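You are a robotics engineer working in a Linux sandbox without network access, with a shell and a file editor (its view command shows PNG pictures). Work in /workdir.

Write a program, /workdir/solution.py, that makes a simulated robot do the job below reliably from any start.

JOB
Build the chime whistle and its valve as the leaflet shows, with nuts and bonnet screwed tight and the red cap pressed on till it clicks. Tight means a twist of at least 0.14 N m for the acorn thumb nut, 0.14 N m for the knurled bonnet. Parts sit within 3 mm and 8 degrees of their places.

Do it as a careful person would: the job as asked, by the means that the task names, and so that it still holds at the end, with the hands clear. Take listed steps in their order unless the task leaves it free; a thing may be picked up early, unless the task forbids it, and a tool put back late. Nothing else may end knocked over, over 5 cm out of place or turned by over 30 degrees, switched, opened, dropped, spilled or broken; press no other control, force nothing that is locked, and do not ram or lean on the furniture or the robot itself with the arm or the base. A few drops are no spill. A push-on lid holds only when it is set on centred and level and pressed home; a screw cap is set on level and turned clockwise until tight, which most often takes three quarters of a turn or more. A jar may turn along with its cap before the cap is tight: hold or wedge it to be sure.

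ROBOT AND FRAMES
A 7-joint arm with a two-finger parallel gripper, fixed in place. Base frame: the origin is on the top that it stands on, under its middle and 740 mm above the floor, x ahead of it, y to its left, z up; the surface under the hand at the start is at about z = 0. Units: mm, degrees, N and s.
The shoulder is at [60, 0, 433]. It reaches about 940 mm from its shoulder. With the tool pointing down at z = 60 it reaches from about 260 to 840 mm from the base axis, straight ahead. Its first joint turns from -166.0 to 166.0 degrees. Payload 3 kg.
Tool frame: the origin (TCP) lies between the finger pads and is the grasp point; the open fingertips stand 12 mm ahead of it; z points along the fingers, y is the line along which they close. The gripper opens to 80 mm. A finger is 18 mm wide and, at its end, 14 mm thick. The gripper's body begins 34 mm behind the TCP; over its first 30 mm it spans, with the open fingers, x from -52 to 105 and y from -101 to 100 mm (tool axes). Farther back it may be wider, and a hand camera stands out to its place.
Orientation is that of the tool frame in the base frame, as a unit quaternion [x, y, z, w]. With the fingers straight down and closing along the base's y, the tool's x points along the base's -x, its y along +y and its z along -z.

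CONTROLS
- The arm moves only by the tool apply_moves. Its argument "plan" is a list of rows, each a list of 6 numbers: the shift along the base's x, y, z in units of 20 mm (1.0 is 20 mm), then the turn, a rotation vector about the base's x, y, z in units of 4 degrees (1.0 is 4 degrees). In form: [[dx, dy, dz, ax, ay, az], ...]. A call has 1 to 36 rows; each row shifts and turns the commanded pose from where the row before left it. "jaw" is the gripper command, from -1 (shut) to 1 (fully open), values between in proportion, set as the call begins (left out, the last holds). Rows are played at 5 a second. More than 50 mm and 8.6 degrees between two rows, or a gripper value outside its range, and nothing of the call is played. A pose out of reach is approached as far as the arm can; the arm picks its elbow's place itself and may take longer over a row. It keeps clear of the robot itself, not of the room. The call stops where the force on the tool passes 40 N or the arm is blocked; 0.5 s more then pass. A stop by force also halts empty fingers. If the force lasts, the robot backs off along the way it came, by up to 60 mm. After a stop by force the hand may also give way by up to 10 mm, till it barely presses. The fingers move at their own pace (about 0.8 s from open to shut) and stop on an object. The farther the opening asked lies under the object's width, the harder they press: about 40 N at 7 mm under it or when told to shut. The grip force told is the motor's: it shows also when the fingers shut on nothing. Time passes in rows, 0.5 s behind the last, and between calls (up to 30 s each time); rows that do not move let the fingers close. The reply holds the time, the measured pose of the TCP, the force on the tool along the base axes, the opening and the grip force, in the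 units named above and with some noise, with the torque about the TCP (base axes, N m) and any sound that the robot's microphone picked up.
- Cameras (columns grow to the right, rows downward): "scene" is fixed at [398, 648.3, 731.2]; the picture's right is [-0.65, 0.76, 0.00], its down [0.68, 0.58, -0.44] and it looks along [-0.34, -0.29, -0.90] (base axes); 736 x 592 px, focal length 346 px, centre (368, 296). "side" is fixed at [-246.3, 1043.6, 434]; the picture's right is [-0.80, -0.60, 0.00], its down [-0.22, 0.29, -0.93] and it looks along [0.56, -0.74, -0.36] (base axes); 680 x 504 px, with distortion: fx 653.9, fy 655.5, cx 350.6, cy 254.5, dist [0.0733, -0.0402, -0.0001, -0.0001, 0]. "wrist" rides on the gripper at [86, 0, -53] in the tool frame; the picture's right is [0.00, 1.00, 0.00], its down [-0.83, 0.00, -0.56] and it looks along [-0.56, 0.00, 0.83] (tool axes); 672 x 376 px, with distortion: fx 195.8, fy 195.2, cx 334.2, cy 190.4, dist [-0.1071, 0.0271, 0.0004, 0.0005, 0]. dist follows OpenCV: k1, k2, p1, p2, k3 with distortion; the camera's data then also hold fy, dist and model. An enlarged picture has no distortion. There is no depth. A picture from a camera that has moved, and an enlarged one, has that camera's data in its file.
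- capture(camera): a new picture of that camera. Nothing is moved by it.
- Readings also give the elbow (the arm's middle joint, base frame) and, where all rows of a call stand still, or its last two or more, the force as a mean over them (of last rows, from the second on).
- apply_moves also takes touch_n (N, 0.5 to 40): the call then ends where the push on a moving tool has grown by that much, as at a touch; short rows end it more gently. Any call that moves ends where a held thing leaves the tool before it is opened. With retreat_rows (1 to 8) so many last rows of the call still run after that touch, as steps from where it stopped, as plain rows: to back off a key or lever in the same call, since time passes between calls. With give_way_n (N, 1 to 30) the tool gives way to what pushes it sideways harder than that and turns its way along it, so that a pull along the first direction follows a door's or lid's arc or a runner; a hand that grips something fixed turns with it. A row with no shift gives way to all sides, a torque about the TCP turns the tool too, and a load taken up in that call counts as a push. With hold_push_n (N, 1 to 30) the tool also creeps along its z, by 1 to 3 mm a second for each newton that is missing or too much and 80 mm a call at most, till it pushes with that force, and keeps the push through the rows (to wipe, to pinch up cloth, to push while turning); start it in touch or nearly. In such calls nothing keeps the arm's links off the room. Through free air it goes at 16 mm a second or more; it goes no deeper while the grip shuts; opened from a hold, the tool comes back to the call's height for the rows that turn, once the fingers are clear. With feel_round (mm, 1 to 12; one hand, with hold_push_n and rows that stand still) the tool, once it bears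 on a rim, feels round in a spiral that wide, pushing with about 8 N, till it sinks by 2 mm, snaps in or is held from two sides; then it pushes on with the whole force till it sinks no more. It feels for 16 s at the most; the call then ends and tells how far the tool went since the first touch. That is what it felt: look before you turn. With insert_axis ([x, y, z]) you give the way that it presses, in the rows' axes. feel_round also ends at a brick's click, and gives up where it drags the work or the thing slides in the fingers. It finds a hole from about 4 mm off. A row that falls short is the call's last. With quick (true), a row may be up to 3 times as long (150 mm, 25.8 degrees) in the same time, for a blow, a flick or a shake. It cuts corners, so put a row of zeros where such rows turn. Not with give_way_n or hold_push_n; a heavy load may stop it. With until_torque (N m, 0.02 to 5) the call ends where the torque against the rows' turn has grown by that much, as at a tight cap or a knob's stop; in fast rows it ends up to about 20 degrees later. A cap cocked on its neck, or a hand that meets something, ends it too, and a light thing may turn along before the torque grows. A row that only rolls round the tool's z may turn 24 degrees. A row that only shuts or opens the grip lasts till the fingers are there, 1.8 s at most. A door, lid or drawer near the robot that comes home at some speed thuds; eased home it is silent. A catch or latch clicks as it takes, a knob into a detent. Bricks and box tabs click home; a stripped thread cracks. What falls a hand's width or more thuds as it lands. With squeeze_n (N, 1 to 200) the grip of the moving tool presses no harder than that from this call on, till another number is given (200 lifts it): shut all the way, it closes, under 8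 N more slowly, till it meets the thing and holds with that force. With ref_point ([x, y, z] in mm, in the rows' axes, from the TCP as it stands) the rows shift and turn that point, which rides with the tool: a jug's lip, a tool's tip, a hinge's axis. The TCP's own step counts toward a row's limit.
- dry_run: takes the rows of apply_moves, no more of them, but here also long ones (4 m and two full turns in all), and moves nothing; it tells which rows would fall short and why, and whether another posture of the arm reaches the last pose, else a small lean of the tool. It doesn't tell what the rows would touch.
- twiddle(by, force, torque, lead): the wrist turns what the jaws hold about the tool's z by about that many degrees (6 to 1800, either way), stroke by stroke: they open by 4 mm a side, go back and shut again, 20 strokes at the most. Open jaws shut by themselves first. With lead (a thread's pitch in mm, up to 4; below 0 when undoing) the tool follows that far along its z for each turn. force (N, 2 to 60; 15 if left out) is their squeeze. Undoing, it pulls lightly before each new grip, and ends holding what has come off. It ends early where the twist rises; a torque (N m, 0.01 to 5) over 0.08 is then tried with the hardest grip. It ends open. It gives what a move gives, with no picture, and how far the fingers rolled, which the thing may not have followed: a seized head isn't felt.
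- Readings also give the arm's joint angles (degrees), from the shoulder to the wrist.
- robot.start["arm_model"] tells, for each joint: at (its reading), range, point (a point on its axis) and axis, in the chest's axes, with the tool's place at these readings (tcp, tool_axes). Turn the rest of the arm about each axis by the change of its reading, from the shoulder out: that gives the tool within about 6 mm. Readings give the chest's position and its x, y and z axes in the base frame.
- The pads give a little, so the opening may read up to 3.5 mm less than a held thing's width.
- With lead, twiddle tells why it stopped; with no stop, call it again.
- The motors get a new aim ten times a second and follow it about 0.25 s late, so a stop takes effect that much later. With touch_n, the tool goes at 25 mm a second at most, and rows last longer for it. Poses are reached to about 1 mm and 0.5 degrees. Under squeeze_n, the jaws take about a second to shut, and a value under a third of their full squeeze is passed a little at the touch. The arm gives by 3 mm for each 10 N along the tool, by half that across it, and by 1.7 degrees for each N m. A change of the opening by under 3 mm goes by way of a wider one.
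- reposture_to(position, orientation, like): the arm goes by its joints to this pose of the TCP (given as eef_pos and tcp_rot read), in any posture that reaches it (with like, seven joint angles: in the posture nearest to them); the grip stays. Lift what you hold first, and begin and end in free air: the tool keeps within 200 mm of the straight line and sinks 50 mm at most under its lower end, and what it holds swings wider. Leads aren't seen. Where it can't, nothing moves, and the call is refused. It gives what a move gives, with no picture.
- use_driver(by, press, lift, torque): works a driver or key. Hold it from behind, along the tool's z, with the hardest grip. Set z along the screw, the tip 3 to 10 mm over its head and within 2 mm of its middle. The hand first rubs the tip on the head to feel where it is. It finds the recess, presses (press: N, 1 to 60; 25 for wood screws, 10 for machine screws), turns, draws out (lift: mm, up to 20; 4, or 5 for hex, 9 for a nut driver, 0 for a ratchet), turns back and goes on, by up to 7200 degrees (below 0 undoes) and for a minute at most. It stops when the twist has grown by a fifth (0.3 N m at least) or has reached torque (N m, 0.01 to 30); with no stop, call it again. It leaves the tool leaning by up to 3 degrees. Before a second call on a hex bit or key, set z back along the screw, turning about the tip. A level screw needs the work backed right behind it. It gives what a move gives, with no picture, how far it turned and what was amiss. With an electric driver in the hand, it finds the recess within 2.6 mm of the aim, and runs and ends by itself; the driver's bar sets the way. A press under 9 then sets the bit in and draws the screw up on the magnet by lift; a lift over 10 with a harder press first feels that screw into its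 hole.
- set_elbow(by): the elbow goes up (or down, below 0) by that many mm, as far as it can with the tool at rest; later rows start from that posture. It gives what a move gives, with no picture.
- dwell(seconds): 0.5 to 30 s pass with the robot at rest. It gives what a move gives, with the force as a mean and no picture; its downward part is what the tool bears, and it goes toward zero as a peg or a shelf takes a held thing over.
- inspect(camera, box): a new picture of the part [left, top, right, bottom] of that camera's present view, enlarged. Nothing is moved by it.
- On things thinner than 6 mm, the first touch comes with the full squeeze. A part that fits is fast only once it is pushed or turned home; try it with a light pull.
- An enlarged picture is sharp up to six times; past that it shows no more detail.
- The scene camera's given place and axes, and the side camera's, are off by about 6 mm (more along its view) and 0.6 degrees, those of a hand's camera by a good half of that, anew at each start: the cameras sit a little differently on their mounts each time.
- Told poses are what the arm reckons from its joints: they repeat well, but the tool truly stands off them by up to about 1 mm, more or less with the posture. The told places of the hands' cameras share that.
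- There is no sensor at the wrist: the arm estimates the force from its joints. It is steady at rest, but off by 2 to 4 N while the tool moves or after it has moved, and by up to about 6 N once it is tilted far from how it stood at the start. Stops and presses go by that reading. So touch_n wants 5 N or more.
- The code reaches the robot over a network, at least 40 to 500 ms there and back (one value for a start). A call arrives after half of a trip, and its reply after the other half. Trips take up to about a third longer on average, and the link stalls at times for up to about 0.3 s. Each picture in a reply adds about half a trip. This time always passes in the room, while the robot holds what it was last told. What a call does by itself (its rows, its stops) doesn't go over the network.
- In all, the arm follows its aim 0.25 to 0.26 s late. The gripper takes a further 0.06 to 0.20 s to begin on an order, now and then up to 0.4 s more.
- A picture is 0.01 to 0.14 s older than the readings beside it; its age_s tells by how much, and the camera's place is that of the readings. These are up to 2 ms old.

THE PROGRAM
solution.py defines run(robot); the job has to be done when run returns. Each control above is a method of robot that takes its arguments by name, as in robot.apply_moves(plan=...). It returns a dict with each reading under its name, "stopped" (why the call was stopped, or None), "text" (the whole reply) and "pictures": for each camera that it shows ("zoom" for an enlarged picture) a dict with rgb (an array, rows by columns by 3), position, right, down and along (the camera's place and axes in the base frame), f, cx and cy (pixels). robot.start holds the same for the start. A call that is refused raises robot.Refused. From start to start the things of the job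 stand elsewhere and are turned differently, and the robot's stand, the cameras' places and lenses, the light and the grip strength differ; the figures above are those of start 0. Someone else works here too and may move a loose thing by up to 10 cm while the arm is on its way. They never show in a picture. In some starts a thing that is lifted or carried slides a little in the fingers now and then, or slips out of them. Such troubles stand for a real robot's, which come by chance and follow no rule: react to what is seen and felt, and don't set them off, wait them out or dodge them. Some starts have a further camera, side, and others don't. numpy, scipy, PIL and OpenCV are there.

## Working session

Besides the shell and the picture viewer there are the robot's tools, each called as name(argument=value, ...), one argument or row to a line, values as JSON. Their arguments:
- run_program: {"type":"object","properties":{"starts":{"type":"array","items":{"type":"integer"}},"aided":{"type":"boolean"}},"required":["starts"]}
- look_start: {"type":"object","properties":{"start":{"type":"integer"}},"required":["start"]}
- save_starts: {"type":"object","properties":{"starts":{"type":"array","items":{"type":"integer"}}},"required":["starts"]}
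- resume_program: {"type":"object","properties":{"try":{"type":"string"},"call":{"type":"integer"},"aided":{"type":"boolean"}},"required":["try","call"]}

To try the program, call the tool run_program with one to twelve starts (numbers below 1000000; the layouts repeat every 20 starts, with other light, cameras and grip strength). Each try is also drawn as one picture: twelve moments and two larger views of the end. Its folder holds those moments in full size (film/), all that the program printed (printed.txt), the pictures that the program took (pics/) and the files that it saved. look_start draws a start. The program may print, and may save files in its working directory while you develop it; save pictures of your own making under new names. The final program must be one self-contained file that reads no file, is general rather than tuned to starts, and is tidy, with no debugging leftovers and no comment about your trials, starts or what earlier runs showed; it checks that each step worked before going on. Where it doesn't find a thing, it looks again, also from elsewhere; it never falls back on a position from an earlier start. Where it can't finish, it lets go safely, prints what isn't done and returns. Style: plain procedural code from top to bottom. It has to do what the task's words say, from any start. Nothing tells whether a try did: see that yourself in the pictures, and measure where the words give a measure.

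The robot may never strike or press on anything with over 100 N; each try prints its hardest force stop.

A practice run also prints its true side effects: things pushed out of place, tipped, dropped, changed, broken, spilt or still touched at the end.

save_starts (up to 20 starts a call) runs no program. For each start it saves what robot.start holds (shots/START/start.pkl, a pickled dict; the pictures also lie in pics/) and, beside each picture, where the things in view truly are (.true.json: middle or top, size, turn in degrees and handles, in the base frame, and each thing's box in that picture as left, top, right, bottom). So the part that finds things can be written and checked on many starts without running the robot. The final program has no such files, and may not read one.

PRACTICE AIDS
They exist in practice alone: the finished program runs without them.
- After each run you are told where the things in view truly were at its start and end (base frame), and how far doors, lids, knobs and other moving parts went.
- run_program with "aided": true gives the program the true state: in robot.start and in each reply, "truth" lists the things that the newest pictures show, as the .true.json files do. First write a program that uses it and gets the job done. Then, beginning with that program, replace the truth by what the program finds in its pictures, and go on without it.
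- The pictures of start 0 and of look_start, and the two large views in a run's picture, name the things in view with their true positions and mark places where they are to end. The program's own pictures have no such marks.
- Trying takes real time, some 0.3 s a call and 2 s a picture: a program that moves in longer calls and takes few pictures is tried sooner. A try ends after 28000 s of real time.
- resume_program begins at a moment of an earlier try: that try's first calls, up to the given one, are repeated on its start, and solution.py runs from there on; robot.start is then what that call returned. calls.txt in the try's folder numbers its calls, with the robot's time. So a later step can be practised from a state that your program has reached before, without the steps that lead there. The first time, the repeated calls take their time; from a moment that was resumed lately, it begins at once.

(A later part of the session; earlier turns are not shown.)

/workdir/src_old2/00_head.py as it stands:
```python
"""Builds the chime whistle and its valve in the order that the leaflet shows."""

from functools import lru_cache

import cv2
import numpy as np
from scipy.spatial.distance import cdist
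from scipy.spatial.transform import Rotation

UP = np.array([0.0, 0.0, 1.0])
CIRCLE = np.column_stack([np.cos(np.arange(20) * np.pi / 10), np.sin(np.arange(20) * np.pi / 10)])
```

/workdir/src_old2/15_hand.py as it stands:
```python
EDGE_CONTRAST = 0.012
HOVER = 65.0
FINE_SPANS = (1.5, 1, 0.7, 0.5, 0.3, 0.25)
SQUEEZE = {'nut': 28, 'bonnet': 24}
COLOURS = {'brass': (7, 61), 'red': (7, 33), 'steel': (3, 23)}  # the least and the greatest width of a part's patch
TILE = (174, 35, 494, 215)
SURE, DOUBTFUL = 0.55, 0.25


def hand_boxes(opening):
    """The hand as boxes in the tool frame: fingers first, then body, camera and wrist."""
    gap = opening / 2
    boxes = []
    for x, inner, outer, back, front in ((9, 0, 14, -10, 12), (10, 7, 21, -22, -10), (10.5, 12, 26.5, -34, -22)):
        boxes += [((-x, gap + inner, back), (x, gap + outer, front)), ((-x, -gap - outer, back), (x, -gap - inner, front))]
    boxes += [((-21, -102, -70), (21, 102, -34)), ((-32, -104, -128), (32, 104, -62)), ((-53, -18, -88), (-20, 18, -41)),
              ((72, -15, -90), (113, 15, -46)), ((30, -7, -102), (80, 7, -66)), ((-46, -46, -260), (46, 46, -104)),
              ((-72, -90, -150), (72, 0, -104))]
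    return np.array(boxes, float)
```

```bash
cd /workdir; cat src/50_motion.py src/80_screw.py src/15_hand.py src/00_head.py
```

```text
# ---------------------------------------------------------------- moving and looking

class Trouble(Exception):
    """A step did not go as planned."""


class NoWay(Trouble):
    """No way was found for a move, and nothing has moved."""


SETBACKS = (Trouble, ValueError, cv2.error)  # the latter two where a picture shows nothing that can be fitted


def note(cell, reply):
    cell['p'], cell['R'] = np.array(reply['eef_pos'], float), Rotation.from_quat(reply['tcp_rot']).as_matrix()
    cell['joints'], cell['opening'] = np.array(reply['joint angles'], float), reply['opening']
    cell['aim'], cell['gripping'] = (cell['p'], cell['R']), reply['grasp_force'] > 5


def send(cell, control, **arguments):
    """Calls a control, takes its readings in, and notices when a held part has gone."""
    try:
        reply = getattr(cell['robot'], control)(**arguments)
    except cell['robot'].Refused as reason:
        raise NoWay(f'{control} was refused ({reason})')
    cell['clicked'] |= any(sound in str(reply.get('heard')) for sound in ('snap', 'click'))
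    if 'eef_pos' in reply:
        note(cell, reply)
        hold = cell['held']
        if hold is not None and cell['opening'] < 1.5:
            cell['held'], cell['lost'] = None, (hold['name'], cell['p'])
            raise Trouble(f"the {hold['name']} slipped out of the fingers")
        if hold is not None and not hold.get('unsure') and abs(cell['opening'] - hold['gap']) > 2.5:
            hold['unsure'] = True
            raise Trouble(f"the {hold['name']} has shifted in the fingers")
    return reply


def slide(cell, p, R=None, speed=120.0, rest=1, **options):
    """Moves the tool along a straight line, at about speed mm/s, and lets it come to rest."""
    start, start_R = cell['aim']
    R = start_R if R is None else R
    shift, twist = p - start, spin_of(R @ start_R.T)
    count = int(np.clip(np.ceil(max(np.linalg.norm(shift) * 5 / speed, np.linalg.norm(twist) / 8)), 1, 36 - rest))
    row = np.concatenate([shift / 20, twist / 4]) / count
    reply = send(cell, 'apply_moves', plan=[row.tolist()] * count + [[0.0] * 6] * rest, **options)
    if not reply['stopped'] and np.linalg.norm(cell['p'] - p) < 5:
        cell['aim'] = p, R
    elif "row's line" in (reply['stopped'] or ''):
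        cell['aim'] = start + unit(shift) * np.dot(cell['p'] - start, unit(shift)), R
    return reply


def go(cell, p, R=None, speed=120.0, **options):
    """A straight move through free air that has to arrive."""
    reply = slide(cell, p, R, speed, **options)
    if not reply['stopped'] and 3 < np.linalg.norm(cell['p'] - p) < 8:
        cell['aim'] = cell['p'], cell['aim'][1]
        reply = slide(cell, p, R, speed, **options)
    if reply['stopped'] or np.linalg.norm(cell['p'] - p) > 3:
        raise Trouble(f"a move fell short ({reply['stopped']})")


def set_jaws(cell, opening, **options):
    return slide(cell, *cell['aim'], rest=0, jaw=float(np.clip(opening / 40 - 1, -1, 1)), **options)


def carried(cell, p, R):
    return np.zeros((0, 3)) if cell['held'] is None else p + surface(cell['held']) @ R.T


def lowest(cell, p, R):
    """The height of the lowest point of the hand and of what it holds."""
    return np.vstack([p + hand_model(80)[1] @ R.T, carried(cell, p, R)])[:, 2].min()


def pose_is_clear(cell, room, p, R, margin):
    load = carried(cell, p, R)[::5]
    if len(load) and min(block_distance(room, load).min(), cdist(load, room[1][::3]).min(initial=99)) < margin:
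        return False
    return hand_clearance(room, p, R, cell['opening']) > margin


def sweep_is_clear(cell, room, first, last, floor=100, margin=14):
    """Whether the hand stays above a floor, and all stays clear, as the joints go from one posture to another."""
    postures = np.linspace(first, last, int(np.abs(last - first).max() / min(5, margin / 2)) + 3)
    origins, frames = forward(postures)
    return arm_clearance(room, postures).min() > 0 and all(
        lowest(cell, p, R) > floor and pose_is_clear(cell, room, p, R, margin) for p, R in zip(origins[1:, -1], frames[1:, -1]))


def raised(cell, room, p, R, posture, height):
    """A place in the open from which nothing of the hand hangs below height, reached from p on a free line,
    and the posture there; or None."""
    rise = height - lowest(cell, p, R)
    if rise < 10 and pose_is_clear(cell, room, p, R, 16):
        return p, posture
    inward = heading(SHOULDER - p)
    for slant, side in [(0, 0)] + [(slant, side) for slant in (22, 48) for side in (180, 0, 120, -120, 60, -60)]:
        top = p + max(rise, 40) * pointing(inward + side, slant) / np.cos(np.radians(slant))
        after = posture_after(room, posture, top, R) if pose_is_clear(cell, room, top, R, 16) else None
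        if after is not None and after[3] > 28 and all(pose_is_clear(cell, room, q, R, 0) for q in np.linspace(p, top, 6)[1:]):
            return top, after
    return None


def freed(cell, room, p, R, posture, height):
    """As raised, but where no straight line will do, gives no place and a posture to go to by the joints."""
    found = raised(cell, room, p, R, posture, height)
    if found is None and pose_is_clear(cell, room, p, R, 6):
        others = posture + np.random.default_rng(0).normal(size=(2000, 7)) * [22, 14, 22, 12, 25, 18, 25]
        others = others[np.all((others > LIMITS[:, 0]) & (others < LIMITS[:, 1]), 1)]
        places, frames = (column[:, -1] for column in forward(others))
        up = places[:, 2] + (hand_model(80)[1] @ frames[:, 2].T).min(0) > height + 15
        for k in np.flatnonzero(up)[np.argsort(np.linalg.norm(others[up] - posture, axis=1))[:30]]:
            if (lowest(cell, places[k], frames[k]) > height and pose_is_clear(cell, room, places[k], frames[k], 16)
                    and sweep_is_clear(cell, room, posture, others[k], lowest(cell, p, R) - 3, 6)):
                return None, others[k]
    return found


def swing(cell, posture):
    """Goes to a posture by the joints, in stretches that stay close to the way that was checked."""
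    first = cell['joints']
    done, stretch = 0.0, 1 / max(1, np.ceil(np.max(np.abs(posture - first) / [65, 50, 70, 50, 90, 70, 200])))
    while done < 0.999:
        like = first + min(done + stretch, 1) * (posture - first)
        origins, frames = forward(like)
        try:
            reply = send(cell, 'reposture_to', position=origins[-1].tolist(), like=like.tolist(),
                         orientation=Rotation.from_matrix(frames[-1]).as_quat().tolist())
        except NoWay:
            if stretch * np.abs(posture - first).max() > 12:
                stretch /= 2
                continue
            reply = slide(cell, origins[-1], frames[-1], rest=0)
        if reply['stopped']:
            raise Trouble(f"the arm was stopped ({reply['stopped']})")
        done, cell['aim'] = done + stretch, (origins[-1], frames[-1])


def route(cell, room, p, R, posture):
    """A way by the joints from a place above the hand to one above a pose: both places and the postures on it."""
    for lifted in (raised, freed):
        starts, ends = ([found for height in (110, 180, 250, 330) if (found := lifted(cell, room, *pose, height))]
                        for pose in ((cell['p'], cell['R'], cell['joints']), (p, R, posture)))
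        for shares in ((), (0.5,), (0.1, 0.9), (0, 1)):
            for k in range(max(len(starts), len(ends)) if starts and ends else 0):
                (start, first), (end, last) = starts[min(k, len(starts) - 1)], ends[min(k, len(ends) - 1)]
                stops = [first] + [TUCKED + (first + share * (last - first)) * [1, 0, 0, 0, 0, 0, 1] for share in shares] + [last]
                if all(sweep_is_clear(cell, room, a, b) for a, b in zip(stops, stops[1:])):
                    return start, end, stops[start is not None:] + [posture] * (end is None)
    raise NoWay('no free way there')


def travel(cell, p, R, posture, rest=2, opening=None):
    """Goes up, across above everything, and down to a pose in free air, setting the fingers at the last."""
    room = room_of(cell)
    jaws = {} if opening is None else dict(jaw=opening / 40 - 1)
    if np.trace(R.T @ cell['R']) > 2.9 and np.linalg.norm(p - cell['p']) < 120:
        after = posture_after(room, cell['joints'], p, R)
        if after is not None and np.abs(posture - after).max() < 12 and all(
                pose_is_clear(cell, room, q, R, 8) for q in np.linspace(cell['p'], p, 6)[1:]):
            return go(cell, p, R, speed=160, rest=2, **jaws)
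    start, end, stops = route(cell, room, p, R, posture)
    if start is not None and np.linalg.norm(start - cell['p']) > 5:
        slide(cell, start, speed=160, rest=0)
    for stop in stops:
        swing(cell, stop)
    if rest or end is not None and np.linalg.norm(end - p) > 5:
        go(cell, p, R, speed=160, rest=rest, **jaws)


def camera_at(cell, p, R):
    """The wrist camera as it would stand with the tool at a pose."""
    offset, axes = cell['mount']
    return correct(dict(cell['lens'], told_p=p + R @ offset, told_R=axes @ R.T, tool=(p, R, cell['opening'])), cell['error'])


def photograph(cell, box=None):
    if box is None:
        view = as_view(send(cell, 'capture', camera='wrist')['pictures']['wrist'])
    else:
        view = as_view(send(cell, 'inspect', camera='wrist', box=[int(round(v)) for v in box])['pictures']['zoom'])
    offset, axes = cell['mount']
    R = view['told_R'].T @ axes
    view['tool'] = (view['told_p'] - R @ offset, R, cell['opening'])
    return correct(view, cell['error'])


def look_at(cell, points, pad):
    """An enlarged picture from the wrist of the points and pad mm around them."""
    pixels = project(camera_at(cell, cell['p'], cell['R']), (points[:, None] + pad * np.vstack([np.eye(3), -np.eye(3)])).reshape(-1, 3))
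    size = np.array(cell['lens']['rgb'].shape[1::-1])
    low = np.clip(pixels.min(0), 0, size - 40)
    return photograph(cell, [*low, *np.clip(pixels.max(0), low + 40, size)])
# ---------------------------------------------------------------- screwing and pressing

def sweep(cell, centre, angle, sink=0.0, rate=24, **options):
    """Turns the hand clockwise about the vertical line through a centre. Tells whether it was stopped."""
    p, R = cell['aim']
    rolling = R[2, 2] < -0.9995 and np.linalg.norm((p - centre)[:2]) < 0.01
    count = int(abs(angle) / min(rate, 24 if rolling else 8) - 0.001) + 1
    places = [swung(p, R, centre, angle * share)[0] - sink * share * UP for share in np.linspace(0, 1, count + 1)]
    rows = [np.append(shift / 20, (R[:, 2] if rolling else -UP) * angle / count / 4).tolist() for shift in np.diff(places, axis=0)]
    if send(cell, 'apply_moves', plan=[[0.0] * 6] * ('jaw' in options) + rows, **options)['stopped']:
        return True
    cell['aim'] = places[-1], swung(p, R, centre, angle)[1]
    return False


def start_thread(cell, step):
    """Gives the held part its first turn on the thread, pressing lightly."""
    p, R = cell['p'] - 1.2 * UP, upright_frame(cell['held'], heading(np.cross(UP, cell['R'][:, 1])))
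    centre = p + R @ cell['held']['foot']
    slide(cell, p, R, rest=0)
    angle = turning_room(room_of(cell), p, R, centre, cell['held']['width'] + 8, cell['joints'], 1)[0]
    if angle > 0:
        sweep(cell, centre, min(angle, 200 if R[2, 2] < -0.95 else 90), rate=8 if R[2, 2] < -0.95 else 4)


def resists(cell, step, plan):
    """Tries a nut or bonnet with short slow turns. Tells whether it stands up to the twist that counts as tight."""
    held = 0
    for _ in range(4):
        held += sweep(cell, plan['centre'], min(25, plan['span']), rate=5, jaw=-1, squeeze_n=SQUEEZE[step['name']], until_torque=TIGHT)
        set_jaws(cell, plan['opening'], squeeze_n=200)
        go(cell, *plan['pose'], rest=0)
        if held == 2:
            return True
    return False


def stroke(cell, step, plan, angle):
    """Grips a nut or bonnet, turns it by an angle, lets go and turns back. Once it is tight, the fingers slip on it."""
    (p, R), centre, sink = plan['pose'], plan['centre'], PITCH * angle / 360
    stopped = sweep(cell, centre, angle, sink, jaw=-1, squeeze_n=SQUEEZE[step['name']])
    if not -3.5 < cell['opening'] - SHAPES[step['name']]['grips'][0][1] < 2.5:
        cell['lost'] = cell['built'].pop()['name'], centre
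        raise Trouble(f"the {step['name']} is not between the fingers")
    if stopped:
        set_jaws(cell, plan['opening'], squeeze_n=200)
        angle, sink = angle / 2 - spin_of(cell['R'] @ swung(p, R, centre, angle / 2)[1].T)[2], 0
        go(cell, *swung(p, R, centre, angle), rest=0)
    if sweep(cell, centre, -angle, -sink, jaw=plan['opening'] / 40 - 1, squeeze_n=200):
        raise Trouble(f"the hand was stopped as it turned round the {step['name']}")
    part = cell['built'][-1]
    part['foot'] = part['foot'] - UP * min(PITCH * angle / 360, part['foot'][2] - step['tight'])


def tighten(cell, step):
    """Screws a started nut or bonnet down, stroke by stroke, until it is tight."""
    plan = plan_strokes(dict(cell, built=cell['built'][:-1]), step)
    if plan is None or plan['span'] < 20:
        raise Trouble(f"there is no room to turn the {step['name']}")
    p, R = plan['pose']
    cell['tried'].append((p, R))
    travel(cell, p + 50 * UP, R, plan['posture'], opening=plan['opening'] + 6)
    if track_manifold(cell) > 3:
        raise Trouble('the manifold has moved')
    shift = (placed(cell['manifold'], step['over']) - plan['centre']) * [1, 1, 0]
    plan.update(pose=(p + shift, R), centre=plan['centre'] + shift)
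    go(cell, p + shift + 28 * UP, R, rest=0, jaw=plan['opening'] / 40 - 1)
    go(cell, p + shift, speed=25, touch_n=10)
    for turns in [(cell['built'][-1]['foot'][2] - step['tight']) / PITCH + 1.7] + [1] * 3:
        count = int(np.ceil(360 * turns / min(plan['span'], 275)))
        for _ in range(count):
            stroke(cell, step, plan, 360 * turns / count)
        if resists(cell, step, plan):
            break
    else:
        raise Trouble(f"the {step['name']} does not get tight")
    rise(cell, 180)
    if not seated(cell, step, step['tight']):
        cell['lost'] = cell['built'].pop()['name'], plan['centre']
        raise Trouble(f"the {step['name']} is not down on its seat")


def press_home(cell, step):
    """Presses the cap down with the shut fingertips until it clicks."""
    room, ways = room_of(cell), []
    top = placed(cell['manifold'], step['over']) * [1, 1, 0] + (step['home'] + SHAPES['cap']['height'] + 12) * UP
    for R in tool_frame(np.arange(0, 360, 20)):
        found = posture_for(room, top, R, cell['joints'], 0.01, [top + 30 * UP])
        if found and hand_clearance(room_of(dict(cell, built=cell['built'][:-1])), top - 8 * UP, R, 6) > 0:
            ways.append((found[1] + tried_before(cell, top, R), R, found[0]))
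    if not ways:
        raise Trouble('there is no room to press the cap')
    _, R, posture = min(ways, key=lambda way: way[0])
    cell['tried'].append((top, R))
    travel(cell, top + 30 * UP, R, posture, opening=0)
    if track_manifold(cell) > 2:
        raise Trouble('the manifold has moved')
    for force in (25, 31):
        if not cell['clicked']:
            go(cell, top + 10 * UP, rest=2)
            slide(cell, top - 16 * UP, speed=10, touch_n=force)
    rise(cell, 170)
    if not seated(cell, step, step['home']):
        cell['lost'] = cell['built'].pop()['name'], top
        raise Trouble('the cap is not on its stem')
    if not cell['clicked']:
        raise Trouble('the cap has not clicked')
EDGE_CONTRAST = 0.012
HOVER = 65.0
FINE_SPANS = (1.5, 1, 0.7, 0.5, 0.3, 0.25)
FEELERS = np.array([(0, 0, 0), (1.6, 0, 0), (-1.6, 0, 0), (0, 1.3, 0), (0, -1.3, 0), (3.2, 0, 0), (-3.2, 0, 0),
                    (2, 1.5, 0), (-2, -1.5, 0), (2, -1.5, 0), (-2, 1.5, 0)])  # where to feel for a hole: along and across the view
WIDE_SPANS = (5, 3.5, 2.5, 1.7, 1.2, 0.8, 0.5, 0.4)
SQUEEZE = {'nut': 34, 'bonnet': 28}
PITCH, TIGHT = 1.0, 0.14
COLOURS = {'brass': (7, 61), 'red': (7, 33), 'steel': (3, 23)}  # the least and the greatest width of a part's patch
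TILE = (174, 35, 494, 215)
SURE, DOUBTFUL = 0.55, 0.25


def hand_boxes(opening):
    """The hand as boxes in the tool frame: fingers first, then body, camera and wrist."""
    gap = opening / 2
    boxes = []
    for x, inner, outer, back, front in ((9, 0, 14, -10, 12), (10, 7, 21, -22, -10), (10.5, 12, 26.5, -34, -22)):
        boxes += [((-x, gap + inner, back), (x, gap + outer, front)), ((-x, -gap - outer, back), (x, -gap - inner, front))]
    boxes += [((-21, -102, -70), (21, 102, -34)), ((-32, -104, -128), (32, 104, -62)), ((-53, -18, -88), (-20, 18, -41)),
              ((72, -15, -90), (113, 15, -46)), ((30, -7, -102), (80, 7, -66)), ((-46, -46, -260), (46, 46, -104)),
              ((-72, -90, -150), (72, 0, -104))]
    return np.array(boxes, float)
"""Builds the chime whistle and its valve in the order that the leaflet shows."""

from functools import lru_cache, reduce

import cv2
import numpy as np
from scipy.spatial.distance import cdist
from scipy.spatial.transform import Rotation

UP = np.array([0.0, 0.0, 1.0])
CIRCLE = np.column_stack([np.cos(np.arange(20) * np.pi / 10), np.sin(np.arange(20) * np.pi / 10)])
```

```bash
cd /workdir; cat src/42_room.py src/40_arm.py; sed -n 1,221p src/30_camera.py
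```

```text
def surface(part):
    """Points on the outside of a part, in the frame that its foot and axis are given in."""
    return part['foot'] + SHAPES[part['name']]['skin'] @ frame_about(part['axis']).T


def middle(part):
    return part['foot'] + part['axis'] * SHAPES[part['name']]['height'] / 2


def room_of(cell, without=None, pegs=True):
    """What the robot must keep off: big things as blocks, small things as points."""
    blocks = [(np.zeros(3), np.eye(3), np.array([(-3000, -3000, -500), (3000, 3000, 0.3)])), (np.zeros(3), np.eye(3), STAND)]
    points = [np.zeros((0, 3))] + [surface(part) for part in cell['loose'] if part is not without]
    if cell['wall'] is not None:
        blocks.append((placed(cell['wall'], np.zeros(3)), turn(2, cell['wall'][2]), np.array([(-12, -3000, 0), (3000, 3000, 3000)])))
    if cell['leaflet'] is not None:
        origin, R = placed(cell['leaflet'], np.zeros(3)), turn(2, cell['leaflet'][2])
        blocks.append((origin, R @ turn(1, LEAFLET_LEAN), LEAFLET + [(-6, -5, 0), (18, 5, 8)]))
        blocks += [(origin, R, box) for box in EASEL]
    for board in cell['boards']:
        blocks.append((placed(board, np.zeros(3)), turn(2, board[2]), BOARD))
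        points += [placed(board, [(x + dx, y + dy, z) for x, y in PEGS for dx, dy in 4 * CIRCLE[::5] for z in (16, 23, 30)])] * pegs
    if cell['manifold'] is not None:
        pose = cell['manifold']
        blocks += [(placed(pose, np.zeros(3)), turn(2, pose[2]), box) for box in (PLATE, BAR + [(0, 0, 0), (17, 0, 0)])]
        points += [placed(pose, foot + shape['skin']) for shape, foot in FITTINGS]
        points += [placed(pose, surface(part)) for part in cell['built']]
    return [np.array(column, float) for column in zip(*blocks)], np.vstack(points)


def block_distance(room, points):
    origins, frames, boxes = room[0]
    return box_distance((points - origins[:, None]) @ frames, boxes[:, :1], boxes[:, 1:]).min(0)


@lru_cache(maxsize=None)
def hand_model(opening):
    """The hand's boxes, with a margin on all but the fingers, and points along their edges."""
    boxes = hand_boxes(opening)
    boxes[6:] += [[-1.5], [1.5]]
    points = [box_edges(low, high, step=6 if k < 6 else 22)[0] for k, (low, high) in enumerate(boxes)]
    return boxes, np.vstack(points + [corners(low, high) for low, high in boxes])


def hand_clearance(room, p, R, opening):
    """How far the hand stays from the room and from the robot's own column, up to 25 mm."""
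    boxes, skin = hand_model(int(np.ceil(opening)))
    skin = p + skin @ R.T
    origins, frames, blocks = room[0]
    close = box_distance(((p - 120 * R[:, 2] - origins)[:, None] @ frames)[:, 0], blocks[:, 0], blocks[:, 1]) < 185
    gaps = [block_distance([(origins[close], frames[close], blocks[close])], skin).min()] if close.any() else []
    gaps.append(np.maximum(np.hypot(skin[:, 0] - SHOULDER[0], skin[:, 1]) - 85, skin[:, 2] - 520).min())
    near = room[1] @ R - p @ R
    near = near[(near[:, 2] < 35) & (near[:, 0] > -80) & (near[:, 0] < 135) & (np.abs(near[:, 1]) < 125)]
    return min(*gaps, box_distance(near, boxes[:, :1], boxes[:, 1:]).min(initial=25))


def arm_clearance(room, postures):
    """How far the arm above the hand stays from the room, for rows of joint readings."""
    origins, frames = forward(postures)
    link = ARM_BALLS[:, 0]
    balls = origins[:, link] + np.einsum('nbij,bj->nbi', frames[:, link], ARM_BALLS[:, 1:4])
    gap = block_distance(room, balls.reshape(-1, 3)).reshape(balls.shape[:2])
    gap[:, 6:] = np.minimum(gap, np.maximum(np.linalg.norm((balls - SHOULDER)[..., :2], axis=2) - 85, balls[..., 2] - 520))[:, 6:]
    low = balls[..., 2] < 260
    if low.any() and len(room[1]):
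        gap[low] = np.minimum(gap[low], np.linalg.norm(balls[low][:, None] - room[1][::7], axis=2).min(1))
    return (gap - ARM_BALLS[:, 4]).min(1) - 8


def strain(postures):
    """How awkward postures are: twisted, near a joint's stop or nearly stretched out."""
    slack = np.minimum(postures - LIMITS[:, 0], LIMITS[:, 1] - postures)
    return (np.abs(postures[:, 2]) / 40 + np.abs(postures[:, 4]) / 70 + ((np.maximum(8 - slack, 0) / 5.5) ** 2).sum(1)
            + (np.maximum(48 - postures[:, 3], 0) / 7) ** 2 + np.maximum(np.abs(postures[:, 0]) - 115, 0) / 10)


def posture_after(room, posture, p, R):
    """The posture that a straight move ends in; None if the arm cannot make it or does not stay clear."""
    postures = track(posture, p, R)
    return None if postures is None or arm_clearance(room, postures[::-4]).min() < 0 else postures[-1]


def posture_for(room, p, R, near, weight=0.002, onward=()):
    """The easiest posture that keeps the arm clear, and its cost; or None. With places onward, the tool
    must be able to go on to them in straight moves, and the posture given is that at the last of them."""
    postures = inverse(p, R)
    if len(postures) == 0 or len(onward) and len(inverse(onward[-1], R)) == 0:
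        return None
    cost = strain(postures) + weight * np.abs(postures - near).sum(1)
    for _ in range(7):
        first, least = postures[cost.argmin()], cost.min()
        posture = first if arm_clearance(room, first[None])[0] > 0 else None
        for place in onward:
            posture = posture if posture is None else posture_after(room, posture, place, R)
        if posture is not None:
            return posture, least + max(0, np.diff(strain(np.array([first, posture])))[0]) / 2
        other = np.abs(postures - first).max(1) > 18
        postures, cost = postures[other], cost[other]
        if len(cost) == 0:
            break
    return None
# ---------------------------------------------------------------- the arm and the room around it

SHOULDER = np.array([60.0, 0.0, 433.0])
LIMITS = np.array([[-161, 161], [-97, 97], [-161, 161], [8, 171.5], [-161, 161], [-30, 177], [-205, 115]], float)
SENSES = np.array([1, 1, 1, -1, 1, -1, 1])
LINKS = np.array([(0, 0, 0), (0, 0, -90), (0, 316, 90), (82.5, 0, 90), (-82.5, 384, -90), (0, 0, 90), (88, 0, 90)])
FLANGE = 207.0
TUCKED = np.array([0, -25, 0, 145, 0, 60, 0.0])
SWIVELS = 90 * np.linspace(-1, 1, 91) * np.abs(np.linspace(-1, 1, 91)) ** 1.2
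ARM_BALLS = np.array([(2, 0, 0, -70, 65), (2, 82, 40, 0, 65), (3, 0, 0, 40, 65), (4, 0, 0, -240, 62), (4, 0, 35, -165, 55),
                      (4, 0, 80, -85, 42), (4, 0, 70, 0, 62), (5, 0, 0, 0, 58), (5, 88, 35, 0, 56), (5, 88, -25, 0, 52)])



def forward(joints):
    """Origins and axes of the seven links and of the tool, for rows of joint readings."""
    turns = turn(0, LINKS[:, 2]) @ turn(2, np.asarray(joints, float) * SENSES + [0, 0, 0, 0, 0, 180, 180])
    p, R, points, frames = SHOULDER, np.eye(3), [], []
    for k, (a, d, _) in enumerate(LINKS):
        p, R = p + a * R[..., 0], R @ turns[..., k, :, :]
        p = p + d * R[..., 2]
        points.append(p)
        frames.append(R)
    return np.stack(points + [p + FLANGE * R[..., 2]], -2), np.stack(frames + [R], -3)


def track(posture, p, R):
    """The postures that the arm passes on a straight move to a tool pose; None if a joint would meet its stop."""
    origins, frames = forward(posture)
    start, start_R = origins[-1], frames[-1]
    low, high = np.minimum(LIMITS[:, 0], posture) - 0.8, np.maximum(LIMITS[:, 1], posture) + 0.8
    twist, postures = spin_of(R @ start_R.T), []
    count = int(max(np.linalg.norm(p - start) / 11, np.linalg.norm(twist) / 4)) + 1
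    for share in np.minimum(np.arange(1, count + 2) / count, 1):
        axes = frames[:7, :, 2] * SENSES[:, None]
        jacobian = np.vstack([np.cross(axes, origins[-1] - origins[:7]).T, 300 * axes.T])
        error = np.append(start + share * (p - start) - origins[-1], 300 * np.radians(spin_of(spin(share * twist) @ start_R @ frames[-1].T)))
        change = np.degrees(jacobian.T @ np.linalg.solve(jacobian @ jacobian.T + np.eye(6), error))
        posture = posture + change
        if np.abs(change).max() > 13 or np.any((posture < low) | (posture > high)):
            return None
        origins, frames = forward(posture)
        postures.append(posture)
    return np.array(postures)


def within_reach(p, R):
    """Whether the arm is long enough for a tool pose."""
    x, y, z = (p - SHOULDER) @ R
    return np.hypot(np.hypot(x, y) - 88, z - FLANGE) < np.hypot(316, 82.5) + np.hypot(384, 82.5) - 0.5


def inverse(p, R):
    """The postures that reach a tool pose, for a range of angles of the last joint."""
    last = (np.append(SWIVELS, SWIVELS + 180) - heading(R.T @ (p - SHOULDER)) + 225) % 360 - 225
    R6 = R @ turn(2, -(last + 180)) @ turn(0, -90)
    wrist = p - FLANGE * R[:, 2] - 88 * R6[..., 0]
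    back = np.einsum('nji,nj->ni', R6, SHOULDER - wrist)
    upper, lower = np.hypot(316, 82.5), np.hypot(384, 82.5)
    with np.errstate(invalid='ignore'):
        inner = np.arccos((upper ** 2 + lower ** 2 - (back ** 2).sum(1)) / (2 * upper * lower))
        q4 = inner - np.arctan2(82.5, 316) - np.arctan2(82.5, 384) - np.pi
        across = 82.5 - 82.5 * np.cos(q4) - 316 * np.sin(q4)
        along = -384 + 82.5 * np.sin(q4) - 316 * np.cos(q4)
        spread = np.arccos(along / np.hypot(back[:, 0], back[:, 1]))
    found = []
    for side in (1, -1):
        q6 = np.arctan2(back[:, 0], back[:, 1]) + side * spread
        R5 = R6 @ turn(2, -np.degrees(q6)) @ turn(0, -90)
        local = np.einsum('nji,nj->ni', R5, SHOULDER - wrist)
        q5 = np.arctan2(-local[:, 1] * np.sign(across), local[:, 0] * np.sign(across))
        R3 = R5 @ turn(2, -np.degrees(q5)) @ turn(0, 90) @ turn(2, -np.degrees(q4)) @ turn(0, -90)
        for flip in (1, -1):
            q1 = np.arctan2(flip * R3[:, 1, 2], flip * R3[:, 0, 2])
            q2 = flip * np.arccos(np.clip(R3[:, 2, 2], -1, 1))
            q3 = np.arctan2(flip * R3[:, 2, 1], -flip * R3[:, 2, 0])
            q = np.degrees(np.stack([q1, q2, q3, -q4, q5, np.pi - q6], 1))
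            found.append(np.column_stack([(q + 180) % 360 - 180, last]))
    found = np.vstack(found)
    return found[np.all((found > LIMITS[:, 0]) & (found < LIMITS[:, 1]), 1)]
# ---------------------------------------------------------------- pictures

def as_view(picture):
    """A picture with its camera: told_p and told_R as reported, p and R as corrected."""
    axes = np.array([picture['right'], picture['down'], picture['along']], float)
    u, _, vt = np.linalg.svd(axes)
    place = np.array(picture['position'], float)
    return dict(rgb=np.asarray(picture['rgb']), p=place, R=u @ vt, told_p=place, told_R=u @ vt,
                f=np.array([picture['f'], picture.get('fy', picture['f'])], float),
                c=np.array([picture['cx'], picture['cy']], float) - 0.5, dist=picture.get('dist'))


def correct(view, error):
    """Applies a mounting error (shift in mm, turn in degrees, both in the camera's axes)."""
    view['p'] = view['told_p'] + error[:3] @ view['told_R']
    view['R'] = spin(error[3:]) @ view['told_R']
    return view


def project(view, points):
    """Pixel places of points; those behind the camera come to lie far outside the picture."""
    q = (np.asarray(points, float) - view['p']) @ view['R'].T
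    xy = q[..., :2] / np.maximum(q[..., 2:], 1e-3)
    if view['dist'] is not None:
        r2 = np.minimum((xy ** 2).sum(-1, keepdims=True), 4.0)
        xy = xy * (1 + view['dist'][0] * r2 + view['dist'][1] * r2 ** 2)
    return xy * view['f'] / np.maximum(np.abs(xy * view['f']).max(-1, keepdims=True) / 2e4, 1) + view['c']


def sight(view, pixels):
    """Unit rays through pixels."""
    seen = (np.asarray(pixels, float) - view['c']) / view['f']
    xy = seen
    if view['dist'] is not None:
        for _ in range(12):
            r2 = np.minimum((xy ** 2).sum(-1, keepdims=True), 4.0)
            xy = seen / (1 + view['dist'][0] * r2 + view['dist'][1] * r2 ** 2)
    return unit(xy @ view['R'][:2] + view['R'][2])


def at_height(view, pixels, z):
    rays = sight(view, pixels)
    return view['p'] + rays * ((z - view['p'][2]) / np.minimum(rays[..., 2:], -1e-3))


def in_picture(view, pixels, border=0):
    height, width = view['rgb'].shape[:2]
    return np.all((pixels >= border) & (pixels <= [width - 1 - border, height - 1 - border]), -1)


def sample(image, pixels):
    """Interpolated values of an image at pixel places; zero outside it."""
    flat = pixels.reshape(-1, 2).astype(np.float32)
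    count = len(flat)
    flat = np.vstack([flat, np.zeros((-count % 512 + 512, 2), np.float32)]).reshape(-1, 512, 2)
    values = cv2.remap(image, flat, None, cv2.INTER_LINEAR)
    return values.reshape((-1,) + image.shape[2:])[:count].reshape(pixels.shape[:-1] + image.shape[2:])


def gradients(view):
    """Colour gradients in which changes of hue count for more than changes of brightness."""
    if 'gradients' not in view:
        log = np.log(cv2.GaussianBlur(view['rgb'].astype(np.float32), (0, 0), 1.2) + 12)
        tone = np.dstack([0.6 * log.mean(2), 1.5 * (log[..., 0] - log[..., 1]), log[..., 2] - log[..., :2].mean(2)])
        view['gradients'] = [cv2.Sobel(tone, cv2.CV_32F, dx, 1 - dx, scale=0.125) for dx in (1, 0)]
    return view['gradients']


# ---------------------------------------------------------------- fitting models to edges

def outline(shape, foot, axis, eye, step=1.0):
    """Points on the edges of a turned part that can be seen from the eye, and their directions."""
    frame = frame_about(axis, eye - foot + 1e-6)
    far, _, high = (eye - foot) @ frame
    profile, normal = shape['profile'], shape['normal']
    points, tangents = [], []
    for k, (r, h) in enumerate(profile):
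        phi = np.linspace(0, 2 * np.pi, max(12, int(2 * np.pi * r / step)), endpoint=False)
        facing = [n[0] * (far * np.cos(phi) - r) + n[1] * (high - h) > 0 for n in (normal[k - 1], normal[k])]
        phi = phi[(facing[0] | facing[1]) if shape['sharp'][k] else (facing[0] != facing[1]) & (r > 0.5)]
        points.append(np.column_stack([r * np.cos(phi), r * np.sin(phi), np.full(len(phi), h)]))
        tangents.append(np.column_stack([-np.sin(phi), np.cos(phi), 0 * phi]))
        dr, dh = profile[(k + 1) % len(profile)] - profile[k]
        cosine = (r * normal[k, 0] - normal[k, 1] * (high - h)) / (far * normal[k, 0] + 1e-9)
        if dh > 0 and abs(cosine) < 1:
            count = max(1, int(np.hypot(dr, dh) / step))
            share = (np.arange(count)[:, None] + 0.5) / count
            for sine in (np.sqrt(1 - cosine ** 2), -np.sqrt(1 - cosine ** 2)):
                way = np.array([dr * cosine, dr * sine, dh])
                points.append([r * cosine, r * sine, h] + share * way)
                tangents.append(np.tile(unit(way), (count, 1)))
    points, tangents = np.vstack(points), np.vstack(tangents)
    reach = np.arange(0.8, np.hypot(2 * shape['radius'], shape['height']), 0.7)
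    path = points[:, None] + unit([far, 0, high] - points)[:, None] * reach[:, None]
    rows = np.clip(np.rint(path[..., 2] * 10 + 1).astype(int), 0, shape['solid'].shape[0] - 1)
    columns = np.minimum(np.rint(np.hypot(path[..., 0], path[..., 1]) * 10).astype(int), shape['solid'].shape[1] - 1)
    clear = ~shape['solid'][rows, columns].any(1)
    return foot + points[clear] @ frame.T, tangents[clear] @ frame.T


def edge_profiles(view, points, tangents, span):
    """Edge strength across model edges, span mm to either side of each."""
    pixels = project(view, points)
    along = unit(project(view, points + 0.2 * tangents) - pixels)
    across = along[:, ::-1] * [1, -1]
    scale = view['f'][0] / np.median((points - view['p']) @ view['R'][2])
    offsets = np.arange(-int(span * scale) - 3, int(span * scale) + 4, 1.0)
    spots = pixels[:, None] + offsets[:, None] * across[:, None]
    slope = 0
    for slide in (-2, 0, 2):
        gx, gy = (sample(g, spots + slide * along[:, None]) for g in gradients(view))
        slope = slope + gx * across[:, None, :1] + gy * across[:, None, 1:]
    strength = np.linalg.norm(slope, axis=2) / 3 * in_picture(view, spots, 3)
    return pixels, across, offsets, strength, scale


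def fit_edges(views, model, start, prior, spans, keep=None):
    """Fits parameters so that the model's edges lie on the pictures' edges.

    model(view, values) gives visible edge points, their directions and a function that projects
    those points for other values. prior holds how far each value may be expected to stray from
    start; spans are the search widths in mm, round by round. Gives the values, the share of the
    model's edges that found support, and the values' standard errors."""
    values, prior = np.array(start, float), np.array(prior, float)
    support, normal = 0.0, np.diag(prior ** -2)
    for span in spans:
        rows = []
        for view in views:
            points, tangents, reproject = model(view, values)
            use = in_picture(view, project(view, points), 4) & ~behind_hand(view, points)
            for pose, box in view.get('screens', ()):
                use &= ~crosses_box(relative(pose, points), relative(pose, view['p']), box[0] + 0.7, box[1] - 0.7)
            if keep is not None:
                use &= keep(view, points)
            if use.sum() < 8:
                continue
            pixels, across, offsets, strength, scale = edge_profiles(view, points[use], tangents[use], 2 * span)
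            left, middle, right = strength[:, :-2], strength[:, 1:-1], strength[:, 2:]
            peak = (middle > left) & (middle >= right)
            where = offsets[1:-1] + 0.5 * np.clip((right - left) / np.maximum(2 * middle - left - right, 1e-6), -1, 1)
            worth = peak * middle ** 2 / (middle ** 2 + EDGE_CONTRAST ** 2)
            jacobian = np.stack([((reproject(values + 0.01 * e)[use] - pixels) * across).sum(1) / 0.01
                                 for e in np.eye(len(values))], 1)
            rows.append((jacobian / scale, where / scale, worth, np.full(len(pixels), np.hypot(span, 0.7 / scale))))
        if not rows:
            return values, 0.0, prior
        change = np.zeros(len(values))
        for _ in range(5):
            normal, pull, found = np.diag(prior ** -2), (start - values) / prior ** 2, []
            for jacobian, where, worth, width in rows:
                vote = worth * np.exp(-0.5 * ((where - (jacobian @ change)[:, None]) / width[:, None]) ** 2)
                found.append(vote.max(1))
                vote = vote / (vote.sum(1, keepdims=True) + 0.3) / (8 * width[:, None] ** 2)
                normal += jacobian.T @ (jacobian * vote.sum(1)[:, None])
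                pull += jacobian.T @ (vote * where).sum(1)
            change = np.linalg.solve(normal, pull)
        values = values + change
        support = np.concatenate(found).mean()
    return values, support, np.sqrt(np.diag(np.linalg.inv(normal)))


def behind_hand(view, points):
    """Whether the fingers or the gripper's body hide points in a picture from the wrist."""
    hidden = np.zeros(points.shape[:-1], bool)
    if 'tool' in view:
        p, R, opening = view['tool']
        local, eye = (points - p) @ R, (view['p'] - p) @ R
        for low, high in hand_boxes(opening)[:7]:
            hidden |= crosses_box(local, eye, low - 0.7, high + 0.7)
    return hidden


def paint(view, image, points, value):
    """Fills the outline of a convex body, or of as much of it as lies before the camera."""
    depth = (points - view['p']) @ view['R'][2] - 8
    a, b = np.nonzero((depth[:, None] > 0) & (depth < 0))
    points = np.vstack([points[depth > 0], points[a] + (points[b] - points[a]) * (depth[a] / (depth[a] - depth[b]))[:, None]])
    if len(points):
        cv2.fillConvexPoly(image, cv2.convexHull(np.rint(project(view, points)).astype(np.int32)), value)


def uncovered(view):
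    """A mask of the pixels that do not show the hand."""
    if 'uncovered' not in view:
        view['uncovered'] = np.ones(view['rgb'].shape[:2], np.float32)
        p, R, opening = view['tool']
        for low, high in hand_boxes(opening)[:7]:
            paint(view, view['uncovered'], p + box_edges(low - 1.5, high + 1.5, 10)[0] @ R.T, 0)
    return view['uncovered']


def part_model(shape, pose_of, step=1.0):
    """The edge model of a turned part whose foot and axis are pose_of(values)."""
    def model(view, values):
        foot, axis = pose_of(values)
        points, tangents = outline(shape, foot, axis, view['p'], step)

        def reproject(other):
            new_foot, new_axis = pose_of(other)
            return project(view, new_foot + (points - foot) + np.cross(np.cross(axis, new_axis), points - foot))
        return points, tangents, reproject
    return model


def best_shift(view, points, tangents, span):
    """The shift across the line of sight, of up to span mm, that lays edges best on the picture."""
    use = in_picture(view, project(view, points), 4) & ~behind_hand(view, points)
    if use.sum() < 8:
        return np.zeros(3)
    points = points[use]
    pixels = project(view, points)
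    across = unit(project(view, points + 0.2 * tangents[use]) - pixels)[:, ::-1] * [1, -1]
    scale = view['f'][0] / np.median((points - view['p']) @ view['R'][2])
    steps = np.arange(-span * scale, span * scale + 1, max(1.5, span * scale / 24))
    shifts = np.stack(np.meshgrid(steps, steps), -1).reshape(-1, 2)
    every = max(1, len(pixels) // 200)
    gx, gy = (sample(g, pixels[::every] + shifts[:, None]) for g in gradients(view))
    strength = ((gx * across[::every, :1] + gy * across[::every, 1:]) ** 2).sum(2)
    other = ((gx * across[::every, 1:] - gy * across[::every, :1]) ** 2).sum(2)
    score = (strength / (strength + 3 * other + EDGE_CONTRAST ** 2)).mean(1)
    return shifts[score.argmax()] / scale @ view['R'][:2]
```

```bash
cd /workdir; cat dev/at.py dev/cf.py dev/ed.py dev/tail.py mk.sh; ls dev; ls runs | tail -20; ls /tmp/c_*.pkl
```

```text
"""the cell of a recorded run at call n (replayed with the run's own code, or with core if own=False)"""
import sys,os,re,types;sys.path.insert(0,'/workdir/dev')
from real import *
def own_code(run):
    t=open(glob.glob(f'/workdir/runs/{run}*/solution.py')[0]).read().split('# ---- practice tracing')[0]
    m=types.ModuleType('own');exec(compile(t,'own','exec'),m.__dict__);return m
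def cell_at(run,n,own=True,hooks=None,cache=True):
    c=f'/tmp/cell_{run}_{n}.pkl'
    if cache and own and not hooks and os.path.exists(c): return pickle.load(open(c,'rb'))
    m=own_code(run) if own else core
    S=sorted((int(f[:-4].split('_')[-1]),int(f.split('_')[-2]),f) for f in glob.glob(f'/workdir/runs/{run}*/state_*.pkl'))
    S=[s for s in S if s[0]<=n];rb=Replay(run,n)
    if hooks: hooks(m,rb)
    try:
        if S:
            cell=pickle.load(open(S[-1][2],'rb'));cell['robot']=rb
            while rb.n<S[-1][0]: rb.n+=not isinstance(pickle.load(rb.f)[2],str)
            m.carry_out(cell,m.STEPS[S[-1][1]])
        else:
            cell=m.new_cell(rb);m.search(cell,list(m.SHAPES),m.specks(cell,m.survey_furniture(cell)),10)
    except (Replay.End,m.Trouble): pass
    cell={k:v for k,v in cell.items() if k!='robot'};cell['truth']=rb.truth
    if own: pickle.dump(cell,open(c,'wb'))
    return cell
def view_at(run,n,cell,R=None):
    R=R or records(run);c,a,r=R[n];r=unpack(r);v=as_view(list(r['pictures'].values())[-1] if c!='inspect' else r['pictures']['zoom'])
    o=[x[2]['opening'] for x in R[:n] if 'opening' in x[2]][-1]
    offset,axes=cell['mount'];T=v['told_R'].T@axes;v['tool']=(v['told_p']-T@offset,T,o);return correct(v,cell['error'])
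def overlay(v,cell,g=.75):
    im=bright(v['rgb'],g);O,F,B=room_of(cell)[0]
    for o,f,b in list(zip(O,F,B))[1:]:
        if np.abs(b).max()<1000: dots(im,v,o+box_edges(*b,8)[0]@f.T,(0,255,255))
    for p in cell['loose']: dots(im,v,outline(SHAPES[p['name']],p['foot'],p['axis'],v['p'])[0][::3],(255,0,255))
    return im
"""cf.py run upto [word]: confirms, takes and holds of the step that contains call upto"""
from at import *
run=sys.argv[1];word=sys.argv[3] if len(sys.argv)>3 else ''
def hooks(m,rb):
    oc=m.confirm
    def confirm(cell,part):
        keep=pickle.dumps((dict(cell,robot=None),part))
        s=oc(cell,part)
        f=lambda p:p and (p['name'],middle(p).round(1).tolist(),p['axis'].round(2).tolist(),round(float(p['merit']),2))
        T=[(t['centre'],t.get('tilt')) for t in rb.truth if np.linalg.norm(np.array(t['centre'])-middle(part))<25]
        print(rb.n,f(part),'->',f(s),T);open(f'/tmp/c_{rb.n}.pkl','wb').write(keep)
        return s
    m.confirm=confirm
    ot=m.take
    def take(cell,part,plan):
        ot(cell,part,plan);h=cell['held'];print('take',rb.n,plan['key'],h['foot'].round(1),h['axis'].round(2),h['look']['foot'].round(1),h['look']['axis'].round(2),round(h['look']['support'],2))
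    m.take=take
    oh=m.check_hold
    def ch(cell):
        s=oh(cell);h=cell['held'];print('hold',rb.n,round(s,1),h['foot'].round(1),h['axis'].round(2),round(h['look']['support'],2));return s
    m.check_hold=ch
cell_at(run,int(sys.argv[2]),hooks=hooks)
def sub(f,a,b,n=1):
    f='/workdir/src/'+f if not f.startswith('/') else f
    t=open(f).read();assert a in t,(f,a);open(f,'w').write(t.replace(a,b) if n==0 else t.replace(a,b,n))
def func(f,name,new):
    """replace top-level function"""
    import re
    f='/workdir/src/'+f;t=open(f).read()
    m=re.search(r'^def '+name+r'\(.*?(?=^\S|\Z)',t,re.S|re.M);assert m,name
    rest=t[m.end():]
    open(f,'w').write(t[:m.start()]+(new.strip('\n')+'\n' if new else '')+('\n\n' if rest and new else '')+rest)


# ---- practice tracing
import os, pickle, time, sys, traceback
def pack(r):
    r=dict(r)
    if 'pictures' in r: r['pictures']={k:dict(v,rgb=cv2.imencode('.png',np.asarray(v['rgb']))[1]) for k,v in r['pictures'].items() if k in('wrist','zoom')}
    return r
class Rec:
    def __init__(s,robot,n=0):
        s.robot=robot;s.start=robot.start;s.Refused=robot.Refused;s.n=n;s.t=0;s.f=open('rec.pkl','wb');pickle.dump(('start',{},pack(robot.start)),s.f)
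    def __getattr__(s,control):
        def call(**a):
            try: r=getattr(s.robot,control)(**a)
            except s.Refused as e: pickle.dump((control,a,str(e)),s.f);s.log('REFUSED',control,e);raise
            s.n+=1;s.t=r.get('time',s.t);pickle.dump((control,a,pack(r) if control in('capture','inspect') else {k:v for k,v in r.items() if k!='pictures'}),s.f);s.f.flush()
            b={k:(round(v,2) if k=='jaw' else v if k!='plan' else f'{len(v)}x{(np.sum(v,0)*[20,20,20,4,4,4]).round(1)}') for k,v in a.items() if k not in('orientation','position','like','camera')}
            s.log(s.n,control[:7],*[f'{k}={v}' for k,v in b.items()],'->',*[f'{k[:3]}={r[k]}' for k in('time','eef_pos','force','wrist_torque','opening','joint angles') if k in r])
            rest=r.get('text','').split('chest axes')[-1].split('\n')[1:] if 'eef_pos' in r else []
            if rest: s.log('    TEXT',' | '.join(rest)[:300])
            return r
        return call
    def log(s,*a):
        with open('trace.txt','a') as f: _print(*a,file=f)
    def say(s,*a): print(f'[{s.n} {s.t:.0f}s]',*a);s.log('##',*a)
_run,_carry,_print=run,carry_out,print
def run(robot):
    global carry_out,print
    np.set_printoptions(precision=2,suppress=True,linewidth=200)
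    robot=Rec(robot);robot.say=lambda *a:(_print(f'[{robot.n} {robot.t:.0f}s]',*a),robot.log('##',*a));t0=time.time();n=[0]
    ks=SUBSET.get(int(os.getcwd().split('start')[-1]) if 'start' in os.getcwd() else -1)
    def print(*a):
        if ': done' in a[0]: robot.log('##',*a);n[0]=0;return
        robot.say(*a);n[0]+=1
        if sys.exc_info()[0] and not isinstance(sys.exc_info()[1],Trouble): robot.say(traceback.format_exc())
        if n[0]==MAXTROUBLE: raise Trouble('dev: too many tries')
    def carry_out(cell,step):
        k=[s['title'] for s in STEPS].index(step['title'])
        if ks is not None and k not in ks: return
        if time.time()-t0>BUDGET: raise Trouble('dev: out of time')
        pickle.dump({k:v for k,v in cell.items() if k!='robot'},open(f'state_{k}_{robot.n}.pkl','wb'))
        _carry(cell,step)
    _run(robot)
    robot.say('end, real',round(time.time()-t0),'cpu',round(time.process_time()))
# mk.sh [subset] [maxtrouble] [budget]: self-contained traced solution
cd /workdir; sh build.sh; (cat core.py dev/tail.py; echo "SUBSET,MAXTROUBLE,BUDGET=${1:-dict()},${2:-8},${3:-4200}") > solution.py; mkdir -p cores; cp core.py cores/core_$(ls runs | tail -1 | cut -c1-3)_next.py
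__pycache__
a1.py
a2.py
a3.py
aid.py
at.py
b1.py
base.py
c1.py
c2.py
c3.py
c4.py
c5.py
c6.py
c7.py
c8.py
cf.py
conf.py
dik.py
dv.py
ed.py
end.py
exp.py
exp2.py
furn.pkl
furn.py
kin.py
lf.py
mc.py
mc2.py
mm.sh
mock.py
pics.py
pl.py
py
real.py
rect.py
reg.py
rp.py
rs.py
seen.py
smoke.py
st.py
steel.py
steel2.py
steel3.py
steel4.py
steel5.py
steel6.py
steel7.py
t1.py
t2.py
t3.py
t4.py
tail.py
tq.py
tr.py
tv.sh
why.py
ws.py
yaw.py
026_start203
026_start204
026_start205
026_start206
027_start207
027_start208
027_start209
027_start210
027_start212
027_start214
027_start215
027_start226
028_start221
028_start228
028_start233
028_start236
028_start237
028_start238
028_start239
028_start246
/tmp/c_398.pkl
/tmp/c_420.pkl
/tmp/c_437.pkl
/tmp/c_442.pkl
/tmp/c_447.pkl
/tmp/c_449.pkl
/tmp/c_642.pkl
/tmp/c_646.pkl
/tmp/c_650.pkl
/tmp/c_654.pkl
/tmp/c_659.pkl
/tmp/c_663.pkl
/tmp/c_667.pkl
/tmp/c_671.pkl
/tmp/c_676.pkl
/tmp/c_680.pkl
/tmp/c_684.pkl
/tmp/c_688.pkl
/tmp/c_693.pkl
/tmp/c_697.pkl
/tmp/c_702.pkl
/tmp/c_707.pkl
/tmp/c_712.pkl
/tmp/c_716.pkl
/tmp/c_721.pkl
/tmp/c_726.pkl
/tmp/c_731.pkl
/tmp/c_736.pkl
/tmp/c_740.pkl
/tmp/c_744.pkl
/tmp/c_749.pkl
/tmp/c_753.pkl
/tmp/c_757.pkl
/tmp/c_761.pkl
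/tmp/c_767.pkl
/tmp/c_771.pkl
/tmp/c_775.pkl
/tmp/c_779.pkl
/tmp/c_783.pkl
/tmp/c_808.pkl
/tmp/c_830.pkl
```

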